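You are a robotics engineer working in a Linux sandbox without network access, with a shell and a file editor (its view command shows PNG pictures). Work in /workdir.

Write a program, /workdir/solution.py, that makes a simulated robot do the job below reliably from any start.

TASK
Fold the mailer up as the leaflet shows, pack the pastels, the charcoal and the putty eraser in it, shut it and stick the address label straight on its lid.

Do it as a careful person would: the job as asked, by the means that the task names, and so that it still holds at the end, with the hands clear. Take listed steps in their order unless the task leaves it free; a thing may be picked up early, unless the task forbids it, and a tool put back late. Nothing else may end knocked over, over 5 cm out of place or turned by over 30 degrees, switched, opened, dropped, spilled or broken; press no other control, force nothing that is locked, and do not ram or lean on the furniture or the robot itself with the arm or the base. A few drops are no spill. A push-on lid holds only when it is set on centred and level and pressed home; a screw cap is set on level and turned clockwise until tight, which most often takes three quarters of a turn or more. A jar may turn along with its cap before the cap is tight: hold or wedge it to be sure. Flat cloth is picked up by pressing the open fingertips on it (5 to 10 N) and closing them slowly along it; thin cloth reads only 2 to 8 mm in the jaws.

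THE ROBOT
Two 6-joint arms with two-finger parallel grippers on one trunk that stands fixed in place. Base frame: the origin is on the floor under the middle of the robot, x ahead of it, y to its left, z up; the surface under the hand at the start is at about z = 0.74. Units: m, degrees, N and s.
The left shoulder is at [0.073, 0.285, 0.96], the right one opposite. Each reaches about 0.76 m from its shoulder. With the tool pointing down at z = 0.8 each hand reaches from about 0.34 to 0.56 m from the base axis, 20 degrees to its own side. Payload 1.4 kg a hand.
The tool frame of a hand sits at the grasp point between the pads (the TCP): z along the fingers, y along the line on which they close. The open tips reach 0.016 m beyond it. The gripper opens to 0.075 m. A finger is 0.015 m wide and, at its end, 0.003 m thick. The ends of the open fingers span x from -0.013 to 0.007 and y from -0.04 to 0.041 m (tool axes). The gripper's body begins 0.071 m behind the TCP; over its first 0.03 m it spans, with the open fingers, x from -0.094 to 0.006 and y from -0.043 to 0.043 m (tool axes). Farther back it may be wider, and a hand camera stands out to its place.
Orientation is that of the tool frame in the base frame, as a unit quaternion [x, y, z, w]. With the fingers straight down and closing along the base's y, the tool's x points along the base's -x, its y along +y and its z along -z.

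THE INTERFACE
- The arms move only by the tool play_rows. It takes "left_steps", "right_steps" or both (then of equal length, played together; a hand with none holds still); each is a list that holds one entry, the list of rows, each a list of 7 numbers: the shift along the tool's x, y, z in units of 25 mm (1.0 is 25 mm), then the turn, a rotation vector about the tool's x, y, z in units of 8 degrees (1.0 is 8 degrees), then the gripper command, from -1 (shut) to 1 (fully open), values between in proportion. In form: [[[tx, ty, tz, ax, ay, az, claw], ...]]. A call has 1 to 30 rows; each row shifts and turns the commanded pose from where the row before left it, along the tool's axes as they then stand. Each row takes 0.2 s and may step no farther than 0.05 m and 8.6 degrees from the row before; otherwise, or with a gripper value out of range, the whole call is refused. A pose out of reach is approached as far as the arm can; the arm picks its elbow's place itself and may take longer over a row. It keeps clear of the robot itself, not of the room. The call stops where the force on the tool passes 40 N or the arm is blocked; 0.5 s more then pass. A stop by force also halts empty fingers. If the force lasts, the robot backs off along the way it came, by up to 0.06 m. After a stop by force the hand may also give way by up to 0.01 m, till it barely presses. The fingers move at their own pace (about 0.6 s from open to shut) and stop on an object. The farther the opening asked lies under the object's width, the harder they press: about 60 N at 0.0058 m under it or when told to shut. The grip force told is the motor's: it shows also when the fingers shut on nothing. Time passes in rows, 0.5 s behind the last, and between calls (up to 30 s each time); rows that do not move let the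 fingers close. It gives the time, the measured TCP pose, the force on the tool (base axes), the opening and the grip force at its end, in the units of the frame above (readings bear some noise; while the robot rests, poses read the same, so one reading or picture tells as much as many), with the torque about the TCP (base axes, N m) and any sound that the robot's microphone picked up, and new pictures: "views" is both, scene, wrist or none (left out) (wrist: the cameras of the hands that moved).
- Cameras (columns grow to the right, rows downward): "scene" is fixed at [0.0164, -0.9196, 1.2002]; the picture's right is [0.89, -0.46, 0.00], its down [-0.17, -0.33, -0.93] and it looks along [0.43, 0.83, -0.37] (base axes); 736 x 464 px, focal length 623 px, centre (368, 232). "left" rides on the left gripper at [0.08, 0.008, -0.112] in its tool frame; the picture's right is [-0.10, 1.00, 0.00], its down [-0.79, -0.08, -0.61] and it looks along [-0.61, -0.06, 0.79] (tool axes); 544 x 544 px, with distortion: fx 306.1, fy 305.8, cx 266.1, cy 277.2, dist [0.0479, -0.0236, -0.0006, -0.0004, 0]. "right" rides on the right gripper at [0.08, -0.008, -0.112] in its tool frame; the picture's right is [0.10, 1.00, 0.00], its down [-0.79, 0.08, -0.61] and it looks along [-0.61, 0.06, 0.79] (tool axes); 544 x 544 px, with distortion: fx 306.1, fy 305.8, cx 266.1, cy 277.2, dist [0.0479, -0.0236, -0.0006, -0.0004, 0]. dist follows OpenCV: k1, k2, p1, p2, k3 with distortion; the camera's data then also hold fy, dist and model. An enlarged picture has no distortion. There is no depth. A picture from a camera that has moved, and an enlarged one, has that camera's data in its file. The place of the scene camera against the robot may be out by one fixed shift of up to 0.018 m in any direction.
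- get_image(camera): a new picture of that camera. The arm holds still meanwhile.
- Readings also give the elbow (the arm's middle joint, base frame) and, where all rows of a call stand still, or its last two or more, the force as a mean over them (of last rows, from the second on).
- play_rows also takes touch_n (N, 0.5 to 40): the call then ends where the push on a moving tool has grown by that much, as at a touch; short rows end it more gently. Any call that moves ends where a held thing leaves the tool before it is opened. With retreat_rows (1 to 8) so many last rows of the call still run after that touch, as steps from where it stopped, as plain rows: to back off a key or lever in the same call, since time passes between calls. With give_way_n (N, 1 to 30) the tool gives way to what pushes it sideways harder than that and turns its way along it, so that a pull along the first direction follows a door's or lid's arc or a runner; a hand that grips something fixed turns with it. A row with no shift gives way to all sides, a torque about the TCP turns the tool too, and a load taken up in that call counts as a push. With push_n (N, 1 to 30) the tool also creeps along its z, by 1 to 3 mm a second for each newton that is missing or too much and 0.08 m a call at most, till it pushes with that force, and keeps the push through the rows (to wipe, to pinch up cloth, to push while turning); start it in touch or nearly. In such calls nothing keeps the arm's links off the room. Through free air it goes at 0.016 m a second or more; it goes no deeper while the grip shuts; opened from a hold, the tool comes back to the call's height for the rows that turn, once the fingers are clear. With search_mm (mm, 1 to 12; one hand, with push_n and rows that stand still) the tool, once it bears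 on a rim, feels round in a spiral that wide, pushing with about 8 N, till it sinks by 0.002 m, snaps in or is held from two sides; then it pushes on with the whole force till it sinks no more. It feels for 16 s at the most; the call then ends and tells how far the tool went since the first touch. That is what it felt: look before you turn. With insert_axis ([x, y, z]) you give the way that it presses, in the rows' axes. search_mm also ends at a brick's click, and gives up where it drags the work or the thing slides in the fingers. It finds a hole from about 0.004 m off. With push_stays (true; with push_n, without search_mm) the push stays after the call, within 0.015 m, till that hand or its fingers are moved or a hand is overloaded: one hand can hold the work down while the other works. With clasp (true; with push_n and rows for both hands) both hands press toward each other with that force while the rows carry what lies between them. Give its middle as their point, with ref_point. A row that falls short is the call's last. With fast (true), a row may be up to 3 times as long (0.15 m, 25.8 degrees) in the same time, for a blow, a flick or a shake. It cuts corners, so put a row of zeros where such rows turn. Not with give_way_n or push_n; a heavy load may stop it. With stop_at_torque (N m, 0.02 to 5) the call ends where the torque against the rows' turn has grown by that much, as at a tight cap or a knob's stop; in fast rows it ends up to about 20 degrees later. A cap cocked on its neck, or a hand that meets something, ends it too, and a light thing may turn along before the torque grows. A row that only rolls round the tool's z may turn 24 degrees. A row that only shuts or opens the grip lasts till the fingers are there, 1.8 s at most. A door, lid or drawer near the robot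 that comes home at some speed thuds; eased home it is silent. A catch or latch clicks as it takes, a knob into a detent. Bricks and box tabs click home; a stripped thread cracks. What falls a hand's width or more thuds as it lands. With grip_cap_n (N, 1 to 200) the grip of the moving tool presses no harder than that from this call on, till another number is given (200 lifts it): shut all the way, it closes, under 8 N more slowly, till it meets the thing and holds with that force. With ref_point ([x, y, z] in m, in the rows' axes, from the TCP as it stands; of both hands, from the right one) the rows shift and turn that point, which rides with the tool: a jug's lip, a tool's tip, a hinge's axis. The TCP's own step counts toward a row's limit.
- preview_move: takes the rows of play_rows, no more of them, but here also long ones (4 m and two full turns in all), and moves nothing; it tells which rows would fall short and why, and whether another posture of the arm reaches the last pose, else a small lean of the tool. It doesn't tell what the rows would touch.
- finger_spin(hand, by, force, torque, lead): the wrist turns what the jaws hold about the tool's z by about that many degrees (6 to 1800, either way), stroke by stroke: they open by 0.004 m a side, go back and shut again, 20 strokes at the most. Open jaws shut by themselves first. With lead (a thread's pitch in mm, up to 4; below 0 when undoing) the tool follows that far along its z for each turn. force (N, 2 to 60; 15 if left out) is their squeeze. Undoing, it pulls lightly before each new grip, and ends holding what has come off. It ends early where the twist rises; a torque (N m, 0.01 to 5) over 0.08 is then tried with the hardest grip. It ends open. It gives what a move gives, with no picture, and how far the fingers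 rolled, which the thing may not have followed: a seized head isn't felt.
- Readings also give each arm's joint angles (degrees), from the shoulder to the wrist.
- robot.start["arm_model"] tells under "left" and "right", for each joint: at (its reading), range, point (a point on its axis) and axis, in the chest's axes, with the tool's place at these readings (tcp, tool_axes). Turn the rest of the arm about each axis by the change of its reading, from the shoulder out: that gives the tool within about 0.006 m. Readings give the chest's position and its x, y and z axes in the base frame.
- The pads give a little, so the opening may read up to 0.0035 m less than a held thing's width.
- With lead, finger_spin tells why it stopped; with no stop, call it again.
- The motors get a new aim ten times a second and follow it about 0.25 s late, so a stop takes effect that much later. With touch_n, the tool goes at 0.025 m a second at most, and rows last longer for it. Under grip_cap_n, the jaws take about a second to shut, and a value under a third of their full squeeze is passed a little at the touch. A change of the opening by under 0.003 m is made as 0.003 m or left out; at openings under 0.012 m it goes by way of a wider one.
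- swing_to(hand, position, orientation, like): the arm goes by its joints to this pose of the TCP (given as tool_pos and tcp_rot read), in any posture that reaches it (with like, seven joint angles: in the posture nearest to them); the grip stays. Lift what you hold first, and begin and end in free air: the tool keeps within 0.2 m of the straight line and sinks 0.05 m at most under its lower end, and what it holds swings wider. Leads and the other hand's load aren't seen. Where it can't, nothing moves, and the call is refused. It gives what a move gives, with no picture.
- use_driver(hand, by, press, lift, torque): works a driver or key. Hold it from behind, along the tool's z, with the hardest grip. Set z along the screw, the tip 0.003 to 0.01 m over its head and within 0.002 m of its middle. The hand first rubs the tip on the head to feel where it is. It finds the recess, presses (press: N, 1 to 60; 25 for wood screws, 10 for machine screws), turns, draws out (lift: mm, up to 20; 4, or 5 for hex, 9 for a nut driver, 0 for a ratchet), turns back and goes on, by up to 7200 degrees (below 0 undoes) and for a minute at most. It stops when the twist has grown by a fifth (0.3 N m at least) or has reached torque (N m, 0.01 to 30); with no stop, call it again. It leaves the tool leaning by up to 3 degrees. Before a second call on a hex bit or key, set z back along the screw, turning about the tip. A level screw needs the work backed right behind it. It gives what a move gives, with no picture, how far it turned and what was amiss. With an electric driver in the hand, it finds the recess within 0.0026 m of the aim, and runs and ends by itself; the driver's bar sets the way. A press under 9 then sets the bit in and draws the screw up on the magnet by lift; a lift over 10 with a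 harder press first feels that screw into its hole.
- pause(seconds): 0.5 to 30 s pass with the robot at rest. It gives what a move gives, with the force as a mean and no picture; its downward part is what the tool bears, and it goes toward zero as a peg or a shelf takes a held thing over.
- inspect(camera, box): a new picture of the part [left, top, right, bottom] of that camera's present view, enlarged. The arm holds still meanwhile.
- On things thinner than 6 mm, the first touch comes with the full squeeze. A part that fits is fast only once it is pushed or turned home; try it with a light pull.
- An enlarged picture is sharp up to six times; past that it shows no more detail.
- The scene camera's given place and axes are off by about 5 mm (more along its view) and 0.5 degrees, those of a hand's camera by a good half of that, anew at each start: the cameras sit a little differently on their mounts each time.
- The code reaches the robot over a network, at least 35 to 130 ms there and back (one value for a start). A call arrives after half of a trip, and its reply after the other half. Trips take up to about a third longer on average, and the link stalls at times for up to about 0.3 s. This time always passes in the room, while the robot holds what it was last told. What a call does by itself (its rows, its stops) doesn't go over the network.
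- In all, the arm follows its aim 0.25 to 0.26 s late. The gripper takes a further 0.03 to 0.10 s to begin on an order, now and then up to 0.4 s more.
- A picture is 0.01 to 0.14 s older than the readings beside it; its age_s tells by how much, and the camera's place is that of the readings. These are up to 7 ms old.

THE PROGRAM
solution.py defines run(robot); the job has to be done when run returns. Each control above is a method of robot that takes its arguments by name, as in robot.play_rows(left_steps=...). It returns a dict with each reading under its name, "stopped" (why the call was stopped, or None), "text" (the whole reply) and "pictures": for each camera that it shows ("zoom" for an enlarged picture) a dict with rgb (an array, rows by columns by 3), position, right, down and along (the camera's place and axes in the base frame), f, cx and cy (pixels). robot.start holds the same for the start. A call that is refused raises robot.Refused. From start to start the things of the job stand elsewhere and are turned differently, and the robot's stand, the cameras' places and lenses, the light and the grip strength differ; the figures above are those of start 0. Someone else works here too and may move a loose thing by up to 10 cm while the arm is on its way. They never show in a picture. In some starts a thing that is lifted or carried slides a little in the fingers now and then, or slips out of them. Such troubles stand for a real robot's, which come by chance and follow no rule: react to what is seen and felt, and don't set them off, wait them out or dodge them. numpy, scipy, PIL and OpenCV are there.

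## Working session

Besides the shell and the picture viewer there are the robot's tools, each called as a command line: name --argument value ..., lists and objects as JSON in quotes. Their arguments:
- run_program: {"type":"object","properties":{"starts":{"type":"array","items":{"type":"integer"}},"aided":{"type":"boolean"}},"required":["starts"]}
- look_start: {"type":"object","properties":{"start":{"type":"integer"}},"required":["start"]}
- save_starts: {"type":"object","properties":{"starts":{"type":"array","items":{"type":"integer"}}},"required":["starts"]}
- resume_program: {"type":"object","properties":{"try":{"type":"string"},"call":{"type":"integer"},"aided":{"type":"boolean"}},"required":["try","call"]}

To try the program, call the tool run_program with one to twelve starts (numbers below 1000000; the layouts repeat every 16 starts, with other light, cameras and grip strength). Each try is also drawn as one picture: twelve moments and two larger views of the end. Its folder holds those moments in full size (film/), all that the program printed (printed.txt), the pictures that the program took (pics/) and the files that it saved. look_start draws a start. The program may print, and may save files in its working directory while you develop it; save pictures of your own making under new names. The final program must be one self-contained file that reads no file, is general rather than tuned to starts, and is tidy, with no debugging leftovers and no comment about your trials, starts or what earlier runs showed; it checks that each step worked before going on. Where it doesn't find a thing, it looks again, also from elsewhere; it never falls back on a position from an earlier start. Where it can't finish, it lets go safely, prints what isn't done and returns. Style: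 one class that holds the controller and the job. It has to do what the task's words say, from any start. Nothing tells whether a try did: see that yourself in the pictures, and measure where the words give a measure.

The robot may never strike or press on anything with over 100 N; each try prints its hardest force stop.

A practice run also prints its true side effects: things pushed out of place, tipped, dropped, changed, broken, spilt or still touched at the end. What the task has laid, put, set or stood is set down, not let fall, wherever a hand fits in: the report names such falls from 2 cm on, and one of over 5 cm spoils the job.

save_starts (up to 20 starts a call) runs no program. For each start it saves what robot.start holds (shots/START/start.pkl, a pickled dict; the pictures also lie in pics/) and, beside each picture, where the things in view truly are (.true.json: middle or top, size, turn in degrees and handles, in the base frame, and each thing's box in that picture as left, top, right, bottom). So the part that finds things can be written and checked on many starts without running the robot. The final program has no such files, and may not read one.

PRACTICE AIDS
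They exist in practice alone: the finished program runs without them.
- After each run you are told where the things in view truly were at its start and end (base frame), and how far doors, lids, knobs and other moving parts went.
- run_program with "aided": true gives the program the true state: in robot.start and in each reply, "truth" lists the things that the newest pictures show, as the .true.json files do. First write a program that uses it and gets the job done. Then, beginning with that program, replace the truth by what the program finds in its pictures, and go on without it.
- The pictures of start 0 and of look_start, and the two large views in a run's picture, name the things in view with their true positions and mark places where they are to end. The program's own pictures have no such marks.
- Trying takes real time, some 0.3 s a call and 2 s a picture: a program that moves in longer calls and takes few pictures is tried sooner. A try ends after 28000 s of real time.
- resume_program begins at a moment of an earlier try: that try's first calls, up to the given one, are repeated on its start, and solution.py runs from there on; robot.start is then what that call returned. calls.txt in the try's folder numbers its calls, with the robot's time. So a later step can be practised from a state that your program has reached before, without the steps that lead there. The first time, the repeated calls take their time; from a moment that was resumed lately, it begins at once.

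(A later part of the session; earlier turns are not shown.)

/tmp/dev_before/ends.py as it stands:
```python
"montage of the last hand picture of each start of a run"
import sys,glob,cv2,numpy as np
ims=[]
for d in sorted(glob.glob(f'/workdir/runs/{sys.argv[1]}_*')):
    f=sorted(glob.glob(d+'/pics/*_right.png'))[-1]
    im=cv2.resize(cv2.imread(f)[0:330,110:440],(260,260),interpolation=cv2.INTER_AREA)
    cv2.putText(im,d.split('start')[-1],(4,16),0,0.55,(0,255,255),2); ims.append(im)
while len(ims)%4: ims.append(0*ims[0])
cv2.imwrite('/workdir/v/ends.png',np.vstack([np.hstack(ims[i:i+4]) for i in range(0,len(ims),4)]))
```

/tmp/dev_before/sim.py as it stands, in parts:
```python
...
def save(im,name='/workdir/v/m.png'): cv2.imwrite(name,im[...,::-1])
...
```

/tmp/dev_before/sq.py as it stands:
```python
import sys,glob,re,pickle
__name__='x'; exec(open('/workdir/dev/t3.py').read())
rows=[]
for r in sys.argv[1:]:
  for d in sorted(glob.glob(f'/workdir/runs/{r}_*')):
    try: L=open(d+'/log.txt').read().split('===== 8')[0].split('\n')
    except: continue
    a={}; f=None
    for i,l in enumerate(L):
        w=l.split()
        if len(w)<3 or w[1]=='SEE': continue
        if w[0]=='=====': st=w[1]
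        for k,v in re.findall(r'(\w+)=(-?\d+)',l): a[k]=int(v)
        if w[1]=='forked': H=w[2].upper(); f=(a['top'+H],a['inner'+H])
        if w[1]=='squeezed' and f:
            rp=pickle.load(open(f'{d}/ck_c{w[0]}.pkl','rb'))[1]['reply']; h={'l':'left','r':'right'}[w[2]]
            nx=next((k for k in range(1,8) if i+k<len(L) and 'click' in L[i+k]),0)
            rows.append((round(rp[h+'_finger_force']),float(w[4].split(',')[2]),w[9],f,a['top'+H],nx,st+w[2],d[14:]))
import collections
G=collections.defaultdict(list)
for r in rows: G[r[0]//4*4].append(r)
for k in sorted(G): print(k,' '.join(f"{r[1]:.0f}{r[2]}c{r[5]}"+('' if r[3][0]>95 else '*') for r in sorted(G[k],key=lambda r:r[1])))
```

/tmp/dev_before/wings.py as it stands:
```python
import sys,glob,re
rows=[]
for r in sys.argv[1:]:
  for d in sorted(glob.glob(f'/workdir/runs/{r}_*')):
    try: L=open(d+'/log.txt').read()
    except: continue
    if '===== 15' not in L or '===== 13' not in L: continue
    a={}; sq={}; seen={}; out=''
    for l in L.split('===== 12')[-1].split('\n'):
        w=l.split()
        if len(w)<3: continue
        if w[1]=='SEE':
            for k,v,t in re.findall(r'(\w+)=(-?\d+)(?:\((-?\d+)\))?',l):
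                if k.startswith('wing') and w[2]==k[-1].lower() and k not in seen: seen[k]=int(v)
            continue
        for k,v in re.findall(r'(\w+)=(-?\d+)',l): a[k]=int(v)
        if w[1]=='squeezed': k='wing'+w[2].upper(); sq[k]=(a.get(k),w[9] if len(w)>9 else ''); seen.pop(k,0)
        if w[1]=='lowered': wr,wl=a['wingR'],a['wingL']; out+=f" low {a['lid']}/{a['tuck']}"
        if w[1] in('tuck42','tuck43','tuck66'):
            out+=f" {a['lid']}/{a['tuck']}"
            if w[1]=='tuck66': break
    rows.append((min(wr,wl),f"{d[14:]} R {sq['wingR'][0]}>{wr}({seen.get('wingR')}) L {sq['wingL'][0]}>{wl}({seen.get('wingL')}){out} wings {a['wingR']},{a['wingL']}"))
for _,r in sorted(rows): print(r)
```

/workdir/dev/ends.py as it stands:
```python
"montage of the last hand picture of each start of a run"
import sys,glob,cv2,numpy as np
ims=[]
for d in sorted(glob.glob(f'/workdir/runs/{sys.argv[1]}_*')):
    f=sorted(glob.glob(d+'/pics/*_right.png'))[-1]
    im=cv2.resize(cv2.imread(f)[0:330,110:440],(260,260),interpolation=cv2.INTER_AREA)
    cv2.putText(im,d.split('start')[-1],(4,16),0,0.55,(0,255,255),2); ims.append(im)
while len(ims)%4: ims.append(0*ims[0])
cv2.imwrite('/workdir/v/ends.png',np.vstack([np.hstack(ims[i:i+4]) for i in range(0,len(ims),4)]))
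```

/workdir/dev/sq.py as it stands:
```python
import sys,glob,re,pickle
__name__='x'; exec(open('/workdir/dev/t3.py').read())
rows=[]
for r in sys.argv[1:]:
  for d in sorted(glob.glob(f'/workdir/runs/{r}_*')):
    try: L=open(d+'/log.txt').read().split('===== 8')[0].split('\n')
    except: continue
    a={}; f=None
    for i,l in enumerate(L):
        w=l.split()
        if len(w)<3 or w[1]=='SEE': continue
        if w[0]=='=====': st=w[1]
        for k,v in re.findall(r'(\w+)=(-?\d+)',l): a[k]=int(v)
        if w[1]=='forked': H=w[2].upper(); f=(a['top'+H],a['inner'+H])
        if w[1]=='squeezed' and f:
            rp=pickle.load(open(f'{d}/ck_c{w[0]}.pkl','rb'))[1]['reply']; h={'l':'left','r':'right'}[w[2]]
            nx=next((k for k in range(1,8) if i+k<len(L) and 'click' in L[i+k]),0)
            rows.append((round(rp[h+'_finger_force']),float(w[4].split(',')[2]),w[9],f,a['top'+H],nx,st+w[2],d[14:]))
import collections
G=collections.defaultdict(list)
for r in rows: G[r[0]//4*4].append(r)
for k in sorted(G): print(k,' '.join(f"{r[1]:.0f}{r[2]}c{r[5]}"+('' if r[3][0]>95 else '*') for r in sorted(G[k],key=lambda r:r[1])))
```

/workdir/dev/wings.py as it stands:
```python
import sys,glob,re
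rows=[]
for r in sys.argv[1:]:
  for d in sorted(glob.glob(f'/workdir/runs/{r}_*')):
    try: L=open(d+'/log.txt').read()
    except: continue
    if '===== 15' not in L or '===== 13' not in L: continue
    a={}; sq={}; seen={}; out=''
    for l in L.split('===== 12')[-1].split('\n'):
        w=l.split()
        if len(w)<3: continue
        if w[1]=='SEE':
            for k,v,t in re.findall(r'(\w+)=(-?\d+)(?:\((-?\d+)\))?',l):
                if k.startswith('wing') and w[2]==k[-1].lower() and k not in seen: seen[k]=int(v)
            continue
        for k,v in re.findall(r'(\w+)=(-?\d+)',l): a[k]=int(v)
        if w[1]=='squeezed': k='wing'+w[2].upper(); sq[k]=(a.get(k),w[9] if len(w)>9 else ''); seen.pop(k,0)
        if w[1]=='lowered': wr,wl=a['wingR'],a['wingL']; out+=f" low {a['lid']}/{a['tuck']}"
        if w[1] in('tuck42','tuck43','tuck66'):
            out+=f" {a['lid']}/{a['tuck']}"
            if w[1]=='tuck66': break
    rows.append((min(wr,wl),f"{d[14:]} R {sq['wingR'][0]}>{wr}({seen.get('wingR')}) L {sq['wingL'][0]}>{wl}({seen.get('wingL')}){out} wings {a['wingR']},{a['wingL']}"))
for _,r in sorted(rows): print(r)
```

```bash
cd /workdir; python3 dev/wings.py 123 | cut -c1-110; python3 dev/sq.py 123; for d in runs/123_*; do echo -n "${d:14} "; grep -h ' slip \| ready \| laid \|on lid' $d/log.txt | sed 's/ F .*//; s/^[0-9]* //' | cut -c1-48 | tr '\n' '|'; echo; done; python3 dev/ends.py 123
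```

```text
123_start166 R 150>88(91) L 152>91(92) low 16/76 39/86 44/110 68/118 wings 89,91
123_start167 R 150>88(88) L 153>92(86) low 16/72 40/83 44/108 68/114 wings 88,92
123_start159 R 151>89(91) L 153>92(95) low 17/74 40/82 44/111 70/117 wings 89,92
123_start163 R 152>89(91) L 154>92(93) low 15/73 39/82 44/106 68/116 wings 89,92
123_start156 R 152>90(94) L 153>92(93) low 18/76 41/84 46/110 72/112 wings 90,92
123_start157 R 151>90(91) L 154>92(93) low 17/73 41/81 45/109 68/113 wings 90,92
123_start160 R 151>90(91) L 151>90(95) low 16/74 40/83 43/110 68/117 wings 90,90
123_start165 R 152>91(94) L 151>90(93) low 17/73 41/83 45/110 69/116 wings 91,90
123_start158 R 152>91(93) L 154>92(93) low 15/75 40/81 44/108 69/115 wings 91,92
123_start161 R 152>91(93) L 153>91(92) low 12/77 35/86 37/112 63/121 wings 91,91
123_start162 R 153>92(93) L 153>91(92) low 17/77 42/82 46/109 70/112 wings 92,91
123_start164 R 153>91(93) L 153>91(93) low 16/74 41/80 44/112 69/117 wings 91,91
48 12g8c1 14g8c1
52 13g8c2* 14g8c1 14g8c1 14g9c1 14g8c1 14g8c1 14g8c1 15g9c1 15g8c1 15g8c1
56 13g8c1 13g8c1 14g8c1 14g8c1 14g8c1 14g8c1 14g8c1 14g8c1 15g8c1 15g8c1
60 14g8c1 14g8c1
156 ===== 8 set the mailer ready call 331 t 819.6 18|slip [-6.869  7.253  3.03 ] 2.857011298375591|ready l p 10.3,6.8,160.4 d 1,1,1|laid l p 11.9,-30.2,94.4 d 1,2,0|on lid [10.  4.] 1.9999999999999973|
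157 ===== 8 set the mailer ready call 295 t 766.3 18|slip [-9.286  8.979  6.154] 4.391634423669659|ready l p 15.8,5.1,160.2 d -3,2,2|laid l p 13.7,-32.9,95.6 d -4,4,2|on lid [10.009  1.   ] 0.5000000000000006|
158 ===== 8 set the mailer ready call 300 t 740.5 18|slip [0.275 4.521 1.601] 2.646359944617451|ready l p 4.1,9.5,157.3 d 1,0,1|laid l p 5.8,-28.4,91.3 d -0,1,1|on lid [7.965 0.999] 1.9999999999999993|
159 ===== 8 set the mailer ready call 359 t 891.7 18|slip [-7.764  3.861  2.488] 1.8943275350820685|ready l p 12.7,8.8,159.1 d 1,1,-1|laid l p 15.4,-27.2,93.4 d -1,1,-3|on lid [10.  4.] 2.999999999999998|
160 ===== 8 set the mailer ready call 295 t 748.8 18|slip [-0.667  2.331  0.6  ] 1.9617177553512093|ready l p 5.6,10.0,156.1 d 1,1,1|laid l p 7.0,-27.9,90.0 d 0,2,0|on lid [ 8.974 -1.027] 1.4999999999999973|
161 ===== 8 set the mailer ready call 297 t 778.0 18|slip [2.382 4.387 1.11 ] 1.7091961736731551|ready l p 1.0,10.9,159.8 d 2,-1,-1|laid l p 4.1,-29.6,92.5 d 2,1,-3|on lid [8. 0.] 2.499999999999999|
162 ===== 8 set the mailer ready call 284 t 749.2 18|slip [-4.808  4.544  4.968] 3.1289298118536024|ready l p 8.5,8.4,158.1 d 1,1,1|laid l p 10.2,-30.1,91.1 d 0,4,1|on lid [10.  0.] 0.4999999999999992|
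163 ===== 8 set the mailer ready call 309 t 790.6 18|slip [1.97  5.494 1.805] 1.5102485462844348|ready l p 2.0,9.4,157.9 d 2,-1,1|laid l p 4.1,-31.4,92.9 d 2,3,1|on lid [8.999 0.044] 2.500000000000001|
164 ===== 8 set the mailer ready call 328 t 830.5 18|slip [-9.156  7.936  4.714] 5.669250286619231|ready l p 11.7,6.9,160.7 d -0,0,1|laid l p 10.1,-32.2,93.4 d 2,3,2|on lid [4.759 2.564] 3.0000000000000004|
165 ===== 8 set the mailer ready call 318 t 837.9 18|slip [-6.79   3.635  3.086] 4.462921779238687|ready l p 10.8,9.3,157.7 d -0,1,0|laid l p 9.6,-26.2,92.4 d 1,-0,-1|on lid [4.55  4.553] 2.999999999999997|
166 ===== 8 set the mailer ready call 307 t 774.1 18|slip [0.906 3.149 2.124] 0.6440116126229312|ready l p 5.6,11.1,157.0 d 0,-1,1|laid l p 5.2,-28.5,89.9 d 1,1,1|on lid [7.036 0.966] 2.000000000000001|
167 ===== 8 set the mailer ready call 312 t 774.2 18|slip [-4.578  6.081  4.061] 3.974795329349096|ready l p 7.5,9.4,158.3 d 1,-1,2|laid l p 9.0,-30.7,92.6 d 1,1,2|on lid [10. -0.] 0.9999999999999978|
```

View /workdir/v/ends.png

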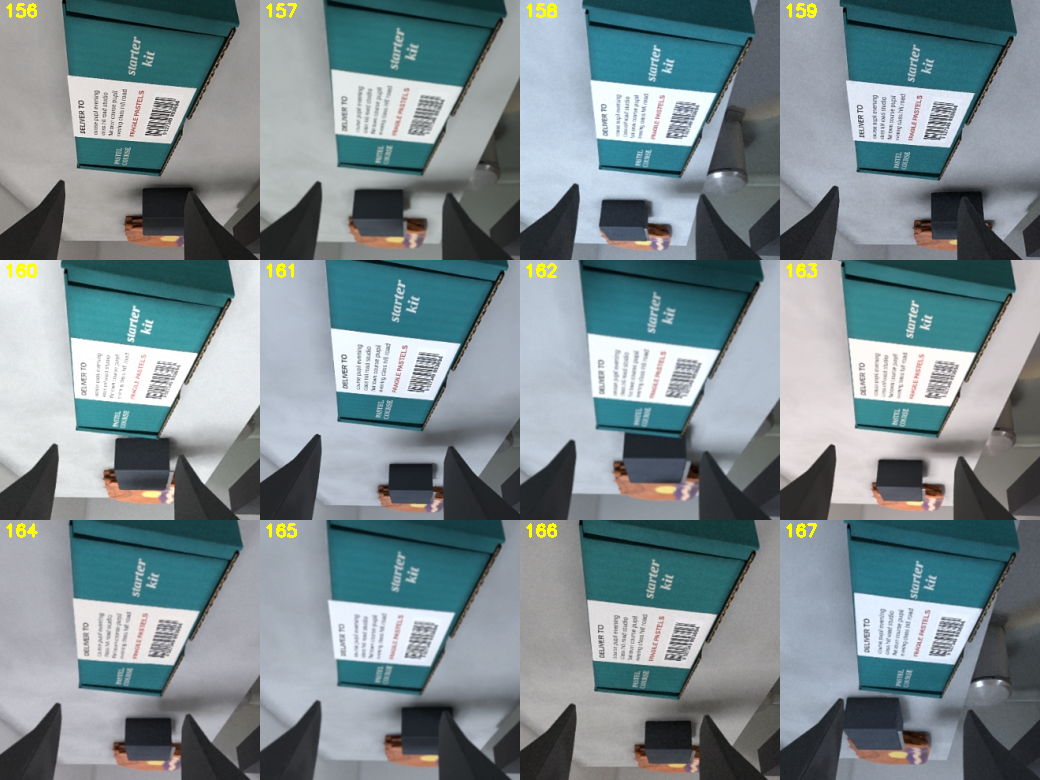

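```bash
cd /workdir && ls runs/123_start164/film | tail -4; python3 - <<'EOF'
from PIL import Image
import glob
ims=[]
for s in (164,165):
    f=sorted(glob.glob(f'/workdir/runs/123_start{s}/pics/*right.png'))[-1]
    ims.append(Image.open(f).crop((130,90,430,290)).resize((600,400),Image.LANCZOS))
W=Image.new('RGB',(1200,400))
for i,m in enumerate(ims): W.paste(m,(600*i,0))
W.save('/workdir/v/z164.png')
EOF
awk '/===== 16/,0' runs/123_start164/log.txt | grep -v '^   #' | cut -c1-130 | tail -16
```

```text
08_929s.png
09_1094s.png
10_1309s.png
11_1467s.png
562 SIGHT label 0.93 340,426,-91 true 348,430,815,-90,0
567 label off [-2.333 -1.821  2.146] 46 0
570 at label l p -360.7,-165.7,76.8 d 0,2,2 F -2,0,0 g50 M(0.396,0.049,0.741,-102.0,t0) 
572 label pinched l p -358.5,-161.4,92.5 d -2,-4,-5 F -0,-1,-1 g0 
576 slip [-9.156  7.936  4.714] 5.669250286619231
577 ready l p 11.7,6.9,160.7 d -0,0,1 F -1,0,2 g0 M(0.396,0.047,0.741,-103.0,t0) 
578 laid l p 10.1,-32.2,93.4 d 2,3,2 F -1,0,3 g0 
===== 17 press the label on call 585 t 1394.3 18:36:04
595 dab r p 39.6,43.6,78.2 d 1,-0,3 F -1,1,-3 g0 M(0.396,0.048,0.741,-103.0,t0) 
604 dab r p 40.3,25.8,77.1 d 1,-1,4 F -0,1,-3 g0 
613 dab r p 40.3,5.6,77.7 d 0,-1,3 F -0,-1,-1 g0 
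622 dab r p 39.5,-12.6,78.0 d 1,-1,2 F -1,-0,-3 g0 
631 dab r p 40.5,-31.9,77.9 d 1,-1,1 F -1,1,-2 g0 
640 dab r p 38.2,-52.5,76.1 d 2,-1,2 F 0,1,-3 g0 
643 SIGHT label 0.68 385,40,-100 true 397,42,813,-102,2
643 on lid [4.759 2.564] 3.0000000000000004
```

View /workdir/v/z164.png

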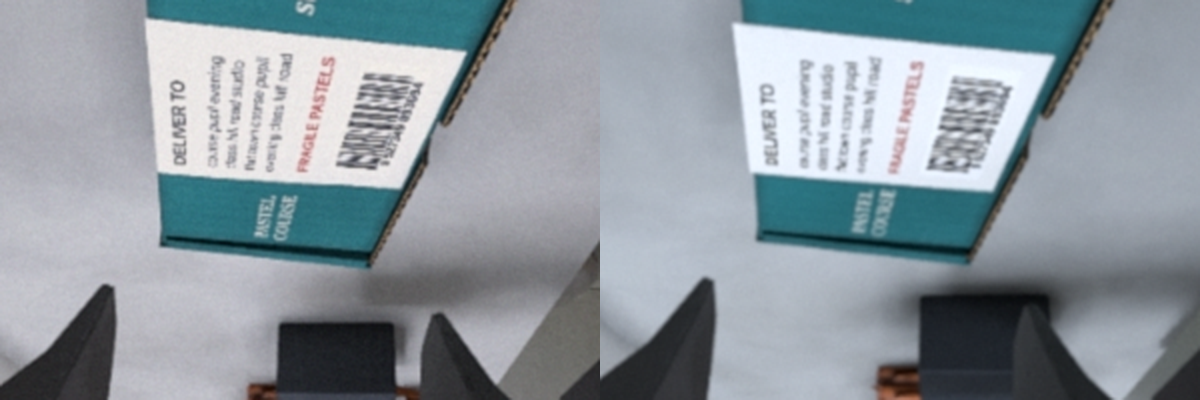

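```bash
cd /workdir && python3 dev/final.py && wc -l solution.py && cp solution.py bak/final_124.py && grep -nE "note\(|say\(|self\.seen|sighted|troubled|starting|open\(|pickle|truth|LOG|#.*(run|start|trial)" solution.py | head; grep -nE "^(import|from|class|def run)" solution.py; python3 -m pyflakes solution.py 2>/dev/null; awk 'length>135' solution.py | wc -l; tail -18 solution.py
```

```text
2004 lines
2004 solution.py
7:import re
8:from functools import partial
9:from types import SimpleNamespace
11:import cv2
12:import numpy as np
13:from scipy.spatial.transform import Rotation
707:class Unfinished(Exception):
716:class Job:
2003:def run(robot):
0
                ("fold the tuck flap", self.fold_tuck, ["lid", "tuck"]),
                ("fold the right wing", partial(self.fold_wing, "right"), ["lid", "wingR"]),
                ("fold the left wing", partial(self.fold_wing, "left"), ["lid", "wingL"]),
                ("shut the lid", self.shut, ["lid"]),
                ("lay the label on the lid", self.stick_label, []),
                ("press the label on", self.press_label, [])]

    def run(self):
        for i in range(len(self.steps())):
            name, step, creases = self.steps()[i]
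            if not self.attempt(step, creases):
                print("Not done:", "; ".join(name for name, _, _ in self.steps()[i:]))
                return
        print("The mailer is folded, packed, shut and labelled.")


def run(robot):
    Job(robot).run()
```

run_program --starts '[168,169,170,171,172,173,174,175,176,177,178,179]'

```text
start 168: the program ran to its end; ended at 416 s after 150 calls; force stops 1, the hardest at 45 N; side effects: none; picture: runs/124_start168/film.png
truly, at the start (base frame, m): mailer middle [0.415, 0.09, 0.741], turned -90.0 degrees; pastels middle [0.46, -0.344, 0.757], turned -123.0 degrees; mailer inside top [0.419, 0.09, 0.743], turned -90.0 degrees; charcoal middle [0.399, -0.3, 0.756], turned -129.0 degrees; putty eraser middle [0.341, -0.271, 0.756], turned -118.0 degrees; label middle [0.398, 0.43, 0.815], turned -90.0 degrees; mailer front wall middle [0.321, 0.09, 0.741], turned to 0.0 degrees (shut 90.0, open 0.0); mailer right inner wall middle [0.416, -0.121, 0.741], turned to 0.0 degrees (shut 90.0, open 0.0); mailer right front ear middle [0.323, -0.031, 0.741], turned to -0.0 degrees (shut 90.0, open 0.0); mailer right wall top middle [0.416, -0.083, 0.741], turned to 0.0 degrees (shut 90.0, open 0.0); mailer left front ear middle [0.322, 0.212, 0.741], turned to -0.0 degrees (shut 90.0, open 0.0); picking board middle [0.407, -0.306, 0.744], turned -126.0 degrees; mailer right outer wall middle [0.416, -0.044, 0.741], turned to -0.0 degrees (shut 90.0, open 0.0); mailer left outer wall middle [0.415, 0.224, 0.741], turned to -0.0 degrees (shut 90.0, open 0.0); mailer left wall top middle [0.415, 0.263, 0.741], turned to 0.0 degrees (shut 90.0, open 0.0); mailer right back ear middle [0.509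, -0.031, 0.741], turned to 0.0 degrees (shut 90.0, open 0.0)
truly, at the end (base frame, m): mailer middle [0.367, 0.085, 0.742], turned -90.0 degrees; pastels middle [0.46, -0.344, 0.757], turned -123.0 degrees; mailer inside top [0.371, 0.085, 0.743], turned -90.0 degrees; charcoal middle [0.399, -0.3, 0.756], turned -129.0 degrees; putty eraser middle [0.341, -0.271, 0.756], turned -118.0 degrees; label middle [0.398, 0.43, 0.815], turned -90.0 degrees; mailer right front ear middle [0.275, -0.037, 0.748], turned to 0.0 degrees (shut 90.0, open 0.0); mailer right wall top middle [0.368, -0.088, 0.742], turned to 0.2 degrees (shut 90.0, open 0.0); mailer right outer wall middle [0.368, -0.049, 0.742], turned to 0.4 degrees (shut 90.0, open 0.0); mailer right inner wall middle [0.368, -0.126, 0.742], turned to -0.0 degrees (shut 90.0, open 0.0); mailer right back ear middle [0.461, -0.036, 0.742], turned to 0.1 degrees (shut 90.0, open 0.0); mailer front wall middle [0.273, 0.084, 0.748], turned to 11.0 degrees (shut 90.0, open 0.0); mailer left inner wall middle [0.365, 0.296, 0.742], turned to -0.0 degrees (shut 90.0, open 0.0); label feeder middle [0.424, 0.43, 0.777], turned -90.0 degrees; mailer left wall top middle [0.366, 0.258, 0.742], turned to 0.2 degrees (shut 90.0, open 0.0); mailer left front ear middle [0.274, 0.206, 0.748], turned to 0.0 degrees (shut 90.0, open 0.0)
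truly, parts that move: mailer front wall turns from 90 (shut) to 0 (open) degrees: 0 at the start, 0 to 37 on the way, 11 at the end; mailer right inner wall turns from 90 (shut) to 0 (open) degrees: 0 at the start, 0 to 0 on the way, -0 at the end; mailer right front ear turns from 90 (shut) to 0 (open) degrees: -0 at the start, -0 to -0 on the way, 0 at the end; mailer right wall top turns from 90 (shut) to 0 (open) degrees: 0 at the start, 0 to 0.3 on the way, 0.2 at the end; mailer left front ear turns from 90 (shut) to 0 (open) degrees: -0 at the start, -0 to -0 on the way, 0 at the end; mailer right outer wall turns from 90 (shut) to 0 (open) degrees: -0 at the start, -0 to 0.6 on the way, 0.4 at the end; mailer left outer wall turns from 90 (shut) to 0 (open) degrees: -0 at the start, -0 to 0.6 on the way, 0.3 at the end; mailer left wall top turns from 90 (shut) to 0 (open) degrees: 0 at the start, 0 to 0.3 on the way, 0.2 at the end
Trouble: stopped in row 1 (left hand): the force on the tool passed its limit at 45 N (the readings are from after the stop); the commanded pose is now the measured one
Trouble: the front wall doesn't stand
Trouble: the front wall doesn't stand
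Trouble: the front wall doesn't stand
Trouble: the front wall doesn't stand
Not done: fold up the front wall; fold in one front ear; fold in the other front ear; fold up the back wall; roll in one side; roll in the other side; set the mailer ready; pack the charcoal; pack the pastels; pack the putty eraser; fold the tuck flap; fold the right wing; fold the left wing; shut the lid; lay the label on the lid; press the label on

start 169: the program ran to its end; ended at 1397 s after 620 calls; force stops 0; side effects: none; picture: runs/124_start169/film.png
truly, at the start (base frame, m): mailer middle [0.294, 0.007, 0.741], turned -96.0 degrees; pastels middle [0.463, -0.331, 0.757], turned -86.0 degrees; mailer inside top [0.298, 0.006, 0.743], turned -96.0 degrees; charcoal middle [0.388, -0.332, 0.756], turned -92.0 degrees; putty eraser middle [0.325, -0.344, 0.756], turned -81.0 degrees; label middle [0.348, 0.38, 0.815], turned -90.0 degrees; mailer front wall middle [0.2, 0.016, 0.741], turned to -0.0 degrees (shut 90.0, open 0.0); mailer left outer wall middle [0.307, 0.14, 0.741], turned to -0.0 degrees (shut 90.0, open 0.0); mailer left front ear middle [0.213, 0.137, 0.741], turned to -0.0 degrees (shut 90.0, open 0.0); mailer right inner wall middle [0.272, -0.203, 0.741], turned to 0.0 degrees (shut 90.0, open 0.0); mailer left wall top middle [0.311, 0.179, 0.741], turned to 0.0 degrees (shut 90.0, open 0.0); mailer back wall middle [0.388, -0.003, 0.741], turned to -0.0 degrees (shut 90.0, open 0.0); mailer right wall top middle [0.276, -0.165, 0.741], turned to 0.0 degrees (shut 90.0, open 0.0); mailer left back ear middle [0.398, 0.118, 0.741], turned to 0.0 degrees (shut 90.0, open 0.0); mailer right outer wall middle [0.28, -0.127, 0.741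], turned to -0.0 degrees (shut 90.0, open 0.0); picking board middle [0.398, -0.332, 0.744], turned -89.0 degrees
truly, at the end (base frame, m): label middle [0.396, 0.035, 0.812], turned -101.0 degrees; label feeder middle [0.374, 0.38, 0.777], turned -90.0 degrees; picking board middle [0.398, -0.332, 0.744], turned -89.0 degrees; mailer left wall top middle [0.414, 0.138, 0.813], turned to 86.8 degrees (shut 90.0, open 0.0); mailer left inner wall middle [0.413, 0.134, 0.778], turned to 92.6 degrees (shut 90.0, open 0.0); folded orange t-shirt middle [0.372, 0.585, 0.771], turned -89.0 degrees; mailer right wall top middle [0.377, -0.049, 0.813], turned to 88.0 degrees (shut 90.0, open 0.0); folded orange t-shirt middle [0.381, 0.578, 0.75], turned -91.0 degrees; mailer leaflet middle [0.635, -0.341, 0.873], turned -91.0 degrees; mailer front wall middle [0.337, 0.056, 0.777], turned to 89.4 degrees (shut 90.0, open 0.0); mailer lid middle [0.396, 0.044, 0.81], turned to 91.4 degrees (shut 90.0, open 0.0); mailer right outer wall middle [0.377, -0.053, 0.777], turned to 89.6 degrees (shut 90.0, open 0.0); mailer right lid wing middle [0.38, -0.042, 0.784], turned to 89.2 degrees (shut 90.0, open 0.0); mailer back wall middle [0.453, 0.033, 0.777], turned to 90.9 degrees (shut 90.0, open 0.0)
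truly, parts that move: mailer front wall turns from 90 (shut) to 0 (open) degrees: -0 at the start, -0 to 153 on the way, 89.4 at the end; mailer left outer wall turns from 90 (shut) to 0 (open) degrees: -0 at the start, -0.8 to 90.3 on the way, 89.6 at the end; mailer left front ear turns from 90 (shut) to 0 (open) degrees: -0 at the start, -51.6 to 150.1 on the way, 89.5 at the end; mailer right inner wall turns from 90 (shut) to 0 (open) degrees: 0 at the start, 0 to 111.1 on the way, 91.4 at the end; mailer left wall top turns from 90 (shut) to 0 (open) degrees: 0 at the start, -0.7 to 98.9 on the way, 86.8 at the end; mailer back wall turns from 90 (shut) to 0 (open) degrees: -0 at the start, -0 to 147.5 on the way, 90.9 at the end; mailer right wall top turns from 90 (shut) to 0 (open) degrees: 0 at the start, -0.3 to 99 on the way, 88 at the end; mailer left back ear turns from 90 (shut) to 0 (open) degrees: 0 at the start, -13.2 to 142.1 on the way, 89.5 at the end
The mailer is folded, packed, shut and labelled.

start 170: the program ran to its end; ended at 1449 s after 618 calls; force stops 0; side effects: none; picture: runs/124_start170/film.png
truly, at the start (base frame, m): mailer middle [0.3, 0.011, 0.741], turned -95.0 degrees; pastels middle [0.39, -0.435, 0.757], turned -91.0 degrees; mailer inside top [0.304, 0.011, 0.743], turned -95.0 degrees; charcoal middle [0.315, -0.43, 0.756], turned -97.0 degrees; putty eraser middle [0.251, -0.436, 0.756], turned -86.0 degrees; label middle [0.298, 0.33, 0.815], turned -90.0 degrees; mailer front wall middle [0.206, 0.019, 0.741], turned to 0.0 degrees (shut 90.0, open 0.0); mailer right outer wall middle [0.289, -0.123, 0.741], turned to -0.0 degrees (shut 90.0, open 0.0); mailer right front ear middle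 [0.197, -0.102, 0.741], turned to -0.0 degrees (shut 90.0, open 0.0); mailer back wall middle [0.394, 0.003, 0.741], turned to -0.0 degrees (shut 90.0, open 0.0); mailer right wall top middle [0.286, -0.161, 0.741], turned to 0.0 degrees (shut 90.0, open 0.0); mailer right back ear middle [0.383, -0.118, 0.741], turned to 0.0 degrees (shut 90.0, open 0.0); mailer left outer wall middle [0.311, 0.145, 0.741], turned to -0.0 degrees (shut 90.0, open 0.0); mailer left front ear middle [0.217, 0.14, 0.741], turned to -0.0 degrees (shut 90.0, open 0.0); mailer right inner wall middle [0.283, -0.199, 0.741], turned to 0.0 degrees (shut 90.0, open 0.0); mailer left back ear middle [0.403, 0.124, 0.741], turned to 0.0 degrees (shut 90.0, open 0.0)
truly, at the end (base frame, m): mailer middle [0.388, 0.039, 0.741], turned -101.0 degrees; label middle [0.392, 0.036, 0.812], turned -101.0 degrees; label feeder middle [0.324, 0.33, 0.777], turned -90.0 degrees; picking board middle [0.326, -0.431, 0.744], turned -94.0 degrees; mailer left wall top middle [0.407, 0.133, 0.813], turned to 87.9 degrees (shut 90.0, open 0.0); folded orange t-shirt middle [0.322, 0.535, 0.771], turned -89.0 degrees; mailer left front ear middle [0.375, 0.139, 0.776], turned to 89.5 degrees (shut 90.0, open 0.0); folded orange t-shirt middle [0.331, 0.528, 0.75], turned -91.0 degrees; mailer left outer wall middle [0.408, 0.136, 0.777], turned to 89.6 degrees (shut 90.0, open 0.0); mailer left lid wing middle [0.407, 0.124, 0.784], turned to 90.6 degrees (shut 90.0, open 0.0); mailer left inner wall middle [0.406, 0.129, 0.778], turned to 91.6 degrees (shut 90.0, open 0.0); mailer leaflet middle [0.584, -0.383, 0.873], turned -91.0 degrees; mailer right wall top middle [0.37, -0.054, 0.813], turned to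 88.5 degrees (shut 90.0, open 0.0); mailer front wall middle [0.33, 0.051, 0.777], turned to 89.4 degrees (shut 90.0, open 0.0); mailer lid middle [0.389, 0.039, 0.81], turned to 91.3 degrees (shut 90.0, open 0.0); mailer right outer wall middle [0.369, -0.057, 0.777], turned to 89.6 degrees (shut 90.0, open 0.0)
truly, parts that move: mailer front wall turns from 90 (shut) to 0 (open) degrees: 0 at the start, 0 to 153.3 on the way, 89.4 at the end; mailer right outer wall turns from 90 (shut) to 0 (open) degrees: -0 at the start, -0 to 90.3 on the way, 89.6 at the end; mailer right front ear turns from 90 (shut) to 0 (open) degrees: -0 at the start, -52.7 to 147.5 on the way, 89.5 at the end; mailer back wall turns from 90 (shut) to 0 (open) degrees: -0 at the start, -0 to 146.6 on the way, 91 at the end; mailer right wall top turns from 90 (shut) to 0 (open) degrees: 0 at the start, 0 to 99.2 on the way, 88.5 at the end; mailer right back ear turns from 90 (shut) to 0 (open) degrees: 0 at the start, -25.1 to 138.1 on the way, 89.5 at the end; mailer left outer wall turns from 90 (shut) to 0 (open) degrees: -0 at the start, -0.4 to 90 on the way, 89.6 at the end; mailer left front ear turns from 90 (shut) to 0 (open) degrees: -0 at the start, -52.7 to 140 on the way, 89.5 at the end
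The mailer is folded, packed, shut and labelled.

start 171: the program ran to its end; ended at 1402 s after 595 calls; force stops 0; side effects: none; picture: runs/124_start171/film.png
truly, at the start (base frame, m): mailer middle [0.353, 0.055, 0.741], turned -94.0 degrees; pastels middle [0.438, -0.364, 0.757], turned -88.0 degrees; mailer inside top [0.357, 0.055, 0.743], turned -94.0 degrees; charcoal middle [0.363, -0.362, 0.756], turned -94.0 degrees; putty eraser middle [0.299, -0.371, 0.756], turned -83.0 degrees; label middle [0.398, 0.38, 0.815], turned -90.0 degrees; mailer front wall middle [0.259, 0.062, 0.741], turned to -0.0 degrees (shut 90.0, open 0.0); mailer right inner wall middle [0.339, -0.155, 0.741], turned to 0.0 degrees (shut 90.0, open 0.0); mailer right front ear middle [0.252, -0.06, 0.741], turned to -0.0 degrees (shut 90.0, open 0.0); picking board middle [0.373, -0.362, 0.744], turned -91.0 degrees; mailer right wall top middle [0.342, -0.117, 0.741], turned to 0.0 degrees (shut 90.0, open 0.0); mailer left front ear middle [0.268, 0.183, 0.741], turned to 0.0 degrees (shut 90.0, open 0.0); mailer right outer wall middle [0.344, -0.078, 0.741], turned to -0.0 degrees (shut 90.0, open 0.0); mailer left outer wall middle [0.362, 0.189, 0.741], turned to 0.0 degrees (shut 90.0, open 0.0); mailer back wall middle [0.447, 0.049, 0.741], turned to 0.0 degrees (shut 90.0, open 0.0); mailer left wall top middle [0.364, 0.228, 0.741], turned to 0.0 degrees (shut 90.0, open 0.0)
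truly, at the end (base frame, m): label middle [0.381, 0.041, 0.812], turned -102.0 degrees; label feeder middle [0.424, 0.38, 0.777], turned -90.0 degrees; picking board middle [0.373, -0.362, 0.744], turned -91.0 degrees; mailer left wall top middle [0.401, 0.143, 0.813], turned to 87.8 degrees (shut 90.0, open 0.0); mailer left inner wall middle [0.401, 0.139, 0.778], turned to 91.6 degrees (shut 90.0, open 0.0); mailer right wall top middle [0.363, -0.044, 0.813], turned to 90.0 degrees (shut 90.0, open 0.0); folded orange t-shirt middle [0.422, 0.585, 0.771], turned -89.0 degrees; mailer lid middle [0.382, 0.049, 0.81], turned to 91.4 degrees (shut 90.0, open 0.0); mailer front wall middle [0.324, 0.062, 0.777], turned to 89.4 degrees (shut 90.0, open 0.0); folded orange t-shirt middle [0.431, 0.578, 0.75], turned -91.0 degrees; mailer right outer wall middle [0.362, -0.047, 0.777], turned to 89.6 degrees (shut 90.0, open 0.0); mailer right lid wing middle [0.366, -0.035, 0.784], turned to 91.2 degrees (shut 90.0, open 0.0); mailer back wall middle [0.439, 0.038, 0.777], turned to 90.9 degrees (shut 90.0, open 0.0); mailer leaflet middle [0.679, -0.335, 0.873], turned -90.0 degrees
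truly, parts that move: mailer front wall turns from 90 (shut) to 0 (open) degrees: -0 at the start, -0 to 152.6 on the way, 89.4 at the end; mailer right inner wall turns from 90 (shut) to 0 (open) degrees: 0 at the start, 0 to 107.2 on the way, 89.4 at the end; mailer right front ear turns from 90 (shut) to 0 (open) degrees: -0 at the start, -50 to 143.8 on the way, 89.5 at the end; mailer right wall top turns from 90 (shut) to 0 (open) degrees: 0 at the start, 0 to 99.2 on the way, 90 at the end; mailer left front ear turns from 90 (shut) to 0 (open) degrees: 0 at the start, -50 to 147.4 on the way, 89.5 at the end; mailer right outer wall turns from 90 (shut) to 0 (open) degrees: -0 at the start, -0 to 90.3 on the way, 89.6 at the end; mailer left outer wall turns from 90 (shut) to 0 (open) degrees: 0 at the start, -0.5 to 90.3 on the way, 89.6 at the end; mailer back wall turns from 90 (shut) to 0 (open) degrees: 0 at the start, 0 to 147.2 on the way, 90.9 at the end
The mailer is folded, packed, shut and labelled.

start 172: the program ran to its end; ended at 1490 s after 652 calls; force stops 0; side effects: none; picture: runs/124_start172/film.png
truly, at the start (base frame, m): mailer middle [0.253, 0.022, 0.741], turned -96.0 degrees; pastels middle [0.37, -0.406, 0.757], turned -90.0 degrees; mailer inside top [0.257, 0.021, 0.743], turned -96.0 degrees; charcoal middle [0.295, -0.401, 0.756], turned -96.0 degrees; putty eraser middle [0.231, -0.408, 0.756], turned -85.0 degrees; mailer back wall middle [0.347, 0.013, 0.741], turned to -0.0 degrees (shut 90.0, open 0.0); mailer right inner wall middle [0.232, -0.188, 0.741], turned to 0.0 degrees (shut 90.0, open 0.0); mailer right outer wall middle [0.24, -0.112, 0.741], turned to -0.0 degrees (shut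 90.0, open 0.0); mailer right back ear middle [0.334, -0.108, 0.741], turned to 0.0 degrees (shut 90.0, open 0.0); mailer front wall middle [0.159, 0.031, 0.741], turned to -0.0 degrees (shut 90.0, open 0.0); mailer right wall top middle [0.236, -0.15, 0.741], turned to 0.0 degrees (shut 90.0, open 0.0); picking board middle [0.305, -0.402, 0.744], turned -93.0 degrees; mailer right front ear middle [0.148, -0.09, 0.741], turned to -0.0 degrees (shut 90.0, open 0.0); mailer left outer wall middle [0.266, 0.155, 0.741], turned to -0.0 degrees (shut 90.0, open 0.0); mailer left back ear middle [0.357, 0.134, 0.741], turned to 0.0 degrees (shut 90.0, open 0.0); mailer lid middle [0.439, 0.004, 0.741], turned to -0.0 degrees (shut 90.0, open 0.0)
truly, at the end (base frame, m): mailer middle [0.395, 0.044, 0.741], turned -102.0 degrees; label middle [0.385, 0.04, 0.812], turned -99.0 degrees; label feeder middle [0.324, 0.38, 0.777], turned -90.0 degrees; picking board middle [0.304, -0.402, 0.744], turned -93.0 degrees; mailer left wall top middle [0.414, 0.137, 0.813], turned to 85.3 degrees (shut 90.0, open 0.0); mailer left front ear middle [0.381, 0.144, 0.776], turned to 89.5 degrees (shut 90.0, open 0.0); mailer left outer wall middle [0.414, 0.141, 0.777], turned to 89.6 degrees (shut 90.0, open 0.0); mailer left inner wall middle [0.413, 0.134, 0.778], turned to 94.1 degrees (shut 90.0, open 0.0); mailer left lid wing middle [0.413, 0.128, 0.784], turned to 91.6 degrees (shut 90.0, open 0.0); mailer leaflet middle [0.585, -0.334, 0.873], turned -91.0 degrees; folded orange t-shirt middle [0.322, 0.585, 0.771], turned -89.0 degrees; folded orange t-shirt middle [0.331, 0.578, 0.75], turned -91.0 degrees; mailer right wall top middle [0.376, -0.049, 0.813], turned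 to 88.7 degrees (shut 90.0, open 0.0); mailer front wall middle [0.337, 0.056, 0.777], turned to 89.5 degrees (shut 90.0, open 0.0); mailer lid middle [0.395, 0.044, 0.81], turned to 91.5 degrees (shut 90.0, open 0.0); mailer right outer wall middle [0.375, -0.052, 0.777], turned to 89.6 degrees (shut 90.0, open 0.0)
truly, parts that move: mailer back wall turns from 90 (shut) to 0 (open) degrees: -0 at the start, -0 to 148.1 on the way, 90.8 at the end; mailer right inner wall turns from 90 (shut) to 0 (open) degrees: 0 at the start, 0 to 109.7 on the way, 90.7 at the end; mailer right outer wall turns from 90 (shut) to 0 (open) degrees: -0 at the start, -0.1 to 90.3 on the way, 89.6 at the end; mailer right back ear turns from 90 (shut) to 0 (open) degrees: 0 at the start, -27.8 to 145.1 on the way, 89.5 at the end; mailer front wall turns from 90 (shut) to 0 (open) degrees: -0 at the start, -0 to 154.1 on the way, 89.5 at the end; mailer right wall top turns from 90 (shut) to 0 (open) degrees: 0 at the start, -0.6 to 99.2 on the way, 88.7 at the end; mailer right front ear turns from 90 (shut) to 0 (open) degrees: -0 at the start, -55.4 to 145.2 on the way, 89.5 at the end; mailer left outer wall turns from 90 (shut) to 0 (open) degrees: -0 at the start, -2.1 to 90.3 on the way, 89.6 at the end
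Trouble: the fingers don't hold the charcoal
The mailer is folded, packed, shut and labelled.

start 173: the program ran to its end; ended at 1403 s after 608 calls; force stops 1, the hardest at 60 N; side effects: none; picture: runs/124_start173/film.png
truly, at the start (base frame, m): mailer middle [0.376, 0.023, 0.741], turned -99.0 degrees; pastels middle [0.502, -0.299, 0.757], turned -73.0 degrees; mailer inside top [0.38, 0.023, 0.743], turned -99.0 degrees; charcoal middle [0.429, -0.317, 0.756], turned -79.0 degrees; putty eraser middle [0.369, -0.342, 0.756], turned -68.0 degrees; label middle [0.398, 0.38, 0.815], turned -90.0 degrees; mailer front wall middle [0.283, 0.038, 0.741], turned to 0.0 degrees (shut 90.0, open 0.0); mailer right front ear middle [0.265, -0.082, 0.741], turned to -0.0 degrees (shut 90.0, open 0.0); mailer left front ear middle [0.303, 0.158, 0.741], turned to -0.0 degrees (shut 90.0, open 0.0); mailer right inner wall middle [0.343, -0.185, 0.741], turned to 0.0 degrees (shut 90.0, open 0.0); mailer right wall top middle [0.349, -0.147, 0.741], turned to 0.0 degrees (shut 90.0, open 0.0); mailer right outer wall middle [0.355, -0.109, 0.741], turned to -0.0 degrees (shut 90.0, open 0.0); mailer left outer wall middle [0.397, 0.156, 0.741], turned to -0.0 degrees (shut 90.0, open 0.0); picking board middle [0.439, -0.315, 0.744], turned -76.0 degrees; mailer back wall middle [0.469, 0.008, 0.741], turned to -0.0 degrees (shut 90.0, open 0.0); mailer left wall top middle [0.403, 0.194, 0.741], turned to 0.0 degrees (shut 90.0, open 0.0)
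truly, at the end (base frame, m): label middle [0.385, 0.04, 0.812], turned -102.0 degrees; label feeder middle [0.424, 0.38, 0.777], turned -90.0 degrees; picking board middle [0.439, -0.315, 0.744], turned -76.0 degrees; mailer left wall top middle [0.403, 0.139, 0.813], turned to 89.1 degrees (shut 90.0, open 0.0); mailer left inner wall middle [0.403, 0.135, 0.778], turned to 90.4 degrees (shut 90.0, open 0.0); mailer right wall top middle [0.365, -0.048, 0.813], turned to 89.9 degrees (shut 90.0, open 0.0); folded orange t-shirt middle [0.422, 0.585, 0.771], turned -89.0 degrees; mailer lid middle [0.385, 0.045, 0.81], turned to 91.5 degrees (shut 90.0, open 0.0); mailer front wall middle [0.326, 0.057, 0.777], turned to 89.4 degrees (shut 90.0, open 0.0); folded orange t-shirt middle [0.431, 0.578, 0.75], turned -91.0 degrees; mailer right outer wall middle [0.364, -0.051, 0.777], turned to 89.6 degrees (shut 90.0, open 0.0); mailer right lid wing middle [0.368, -0.04, 0.784], turned to 89.2 degrees (shut 90.0, open 0.0); mailer back wall middle [0.441, 0.034, 0.777], turned to 90.8 degrees (shut 90.0, open 0.0); mailer leaflet middle [0.681, -0.336, 0.873], turned -91.0 degrees
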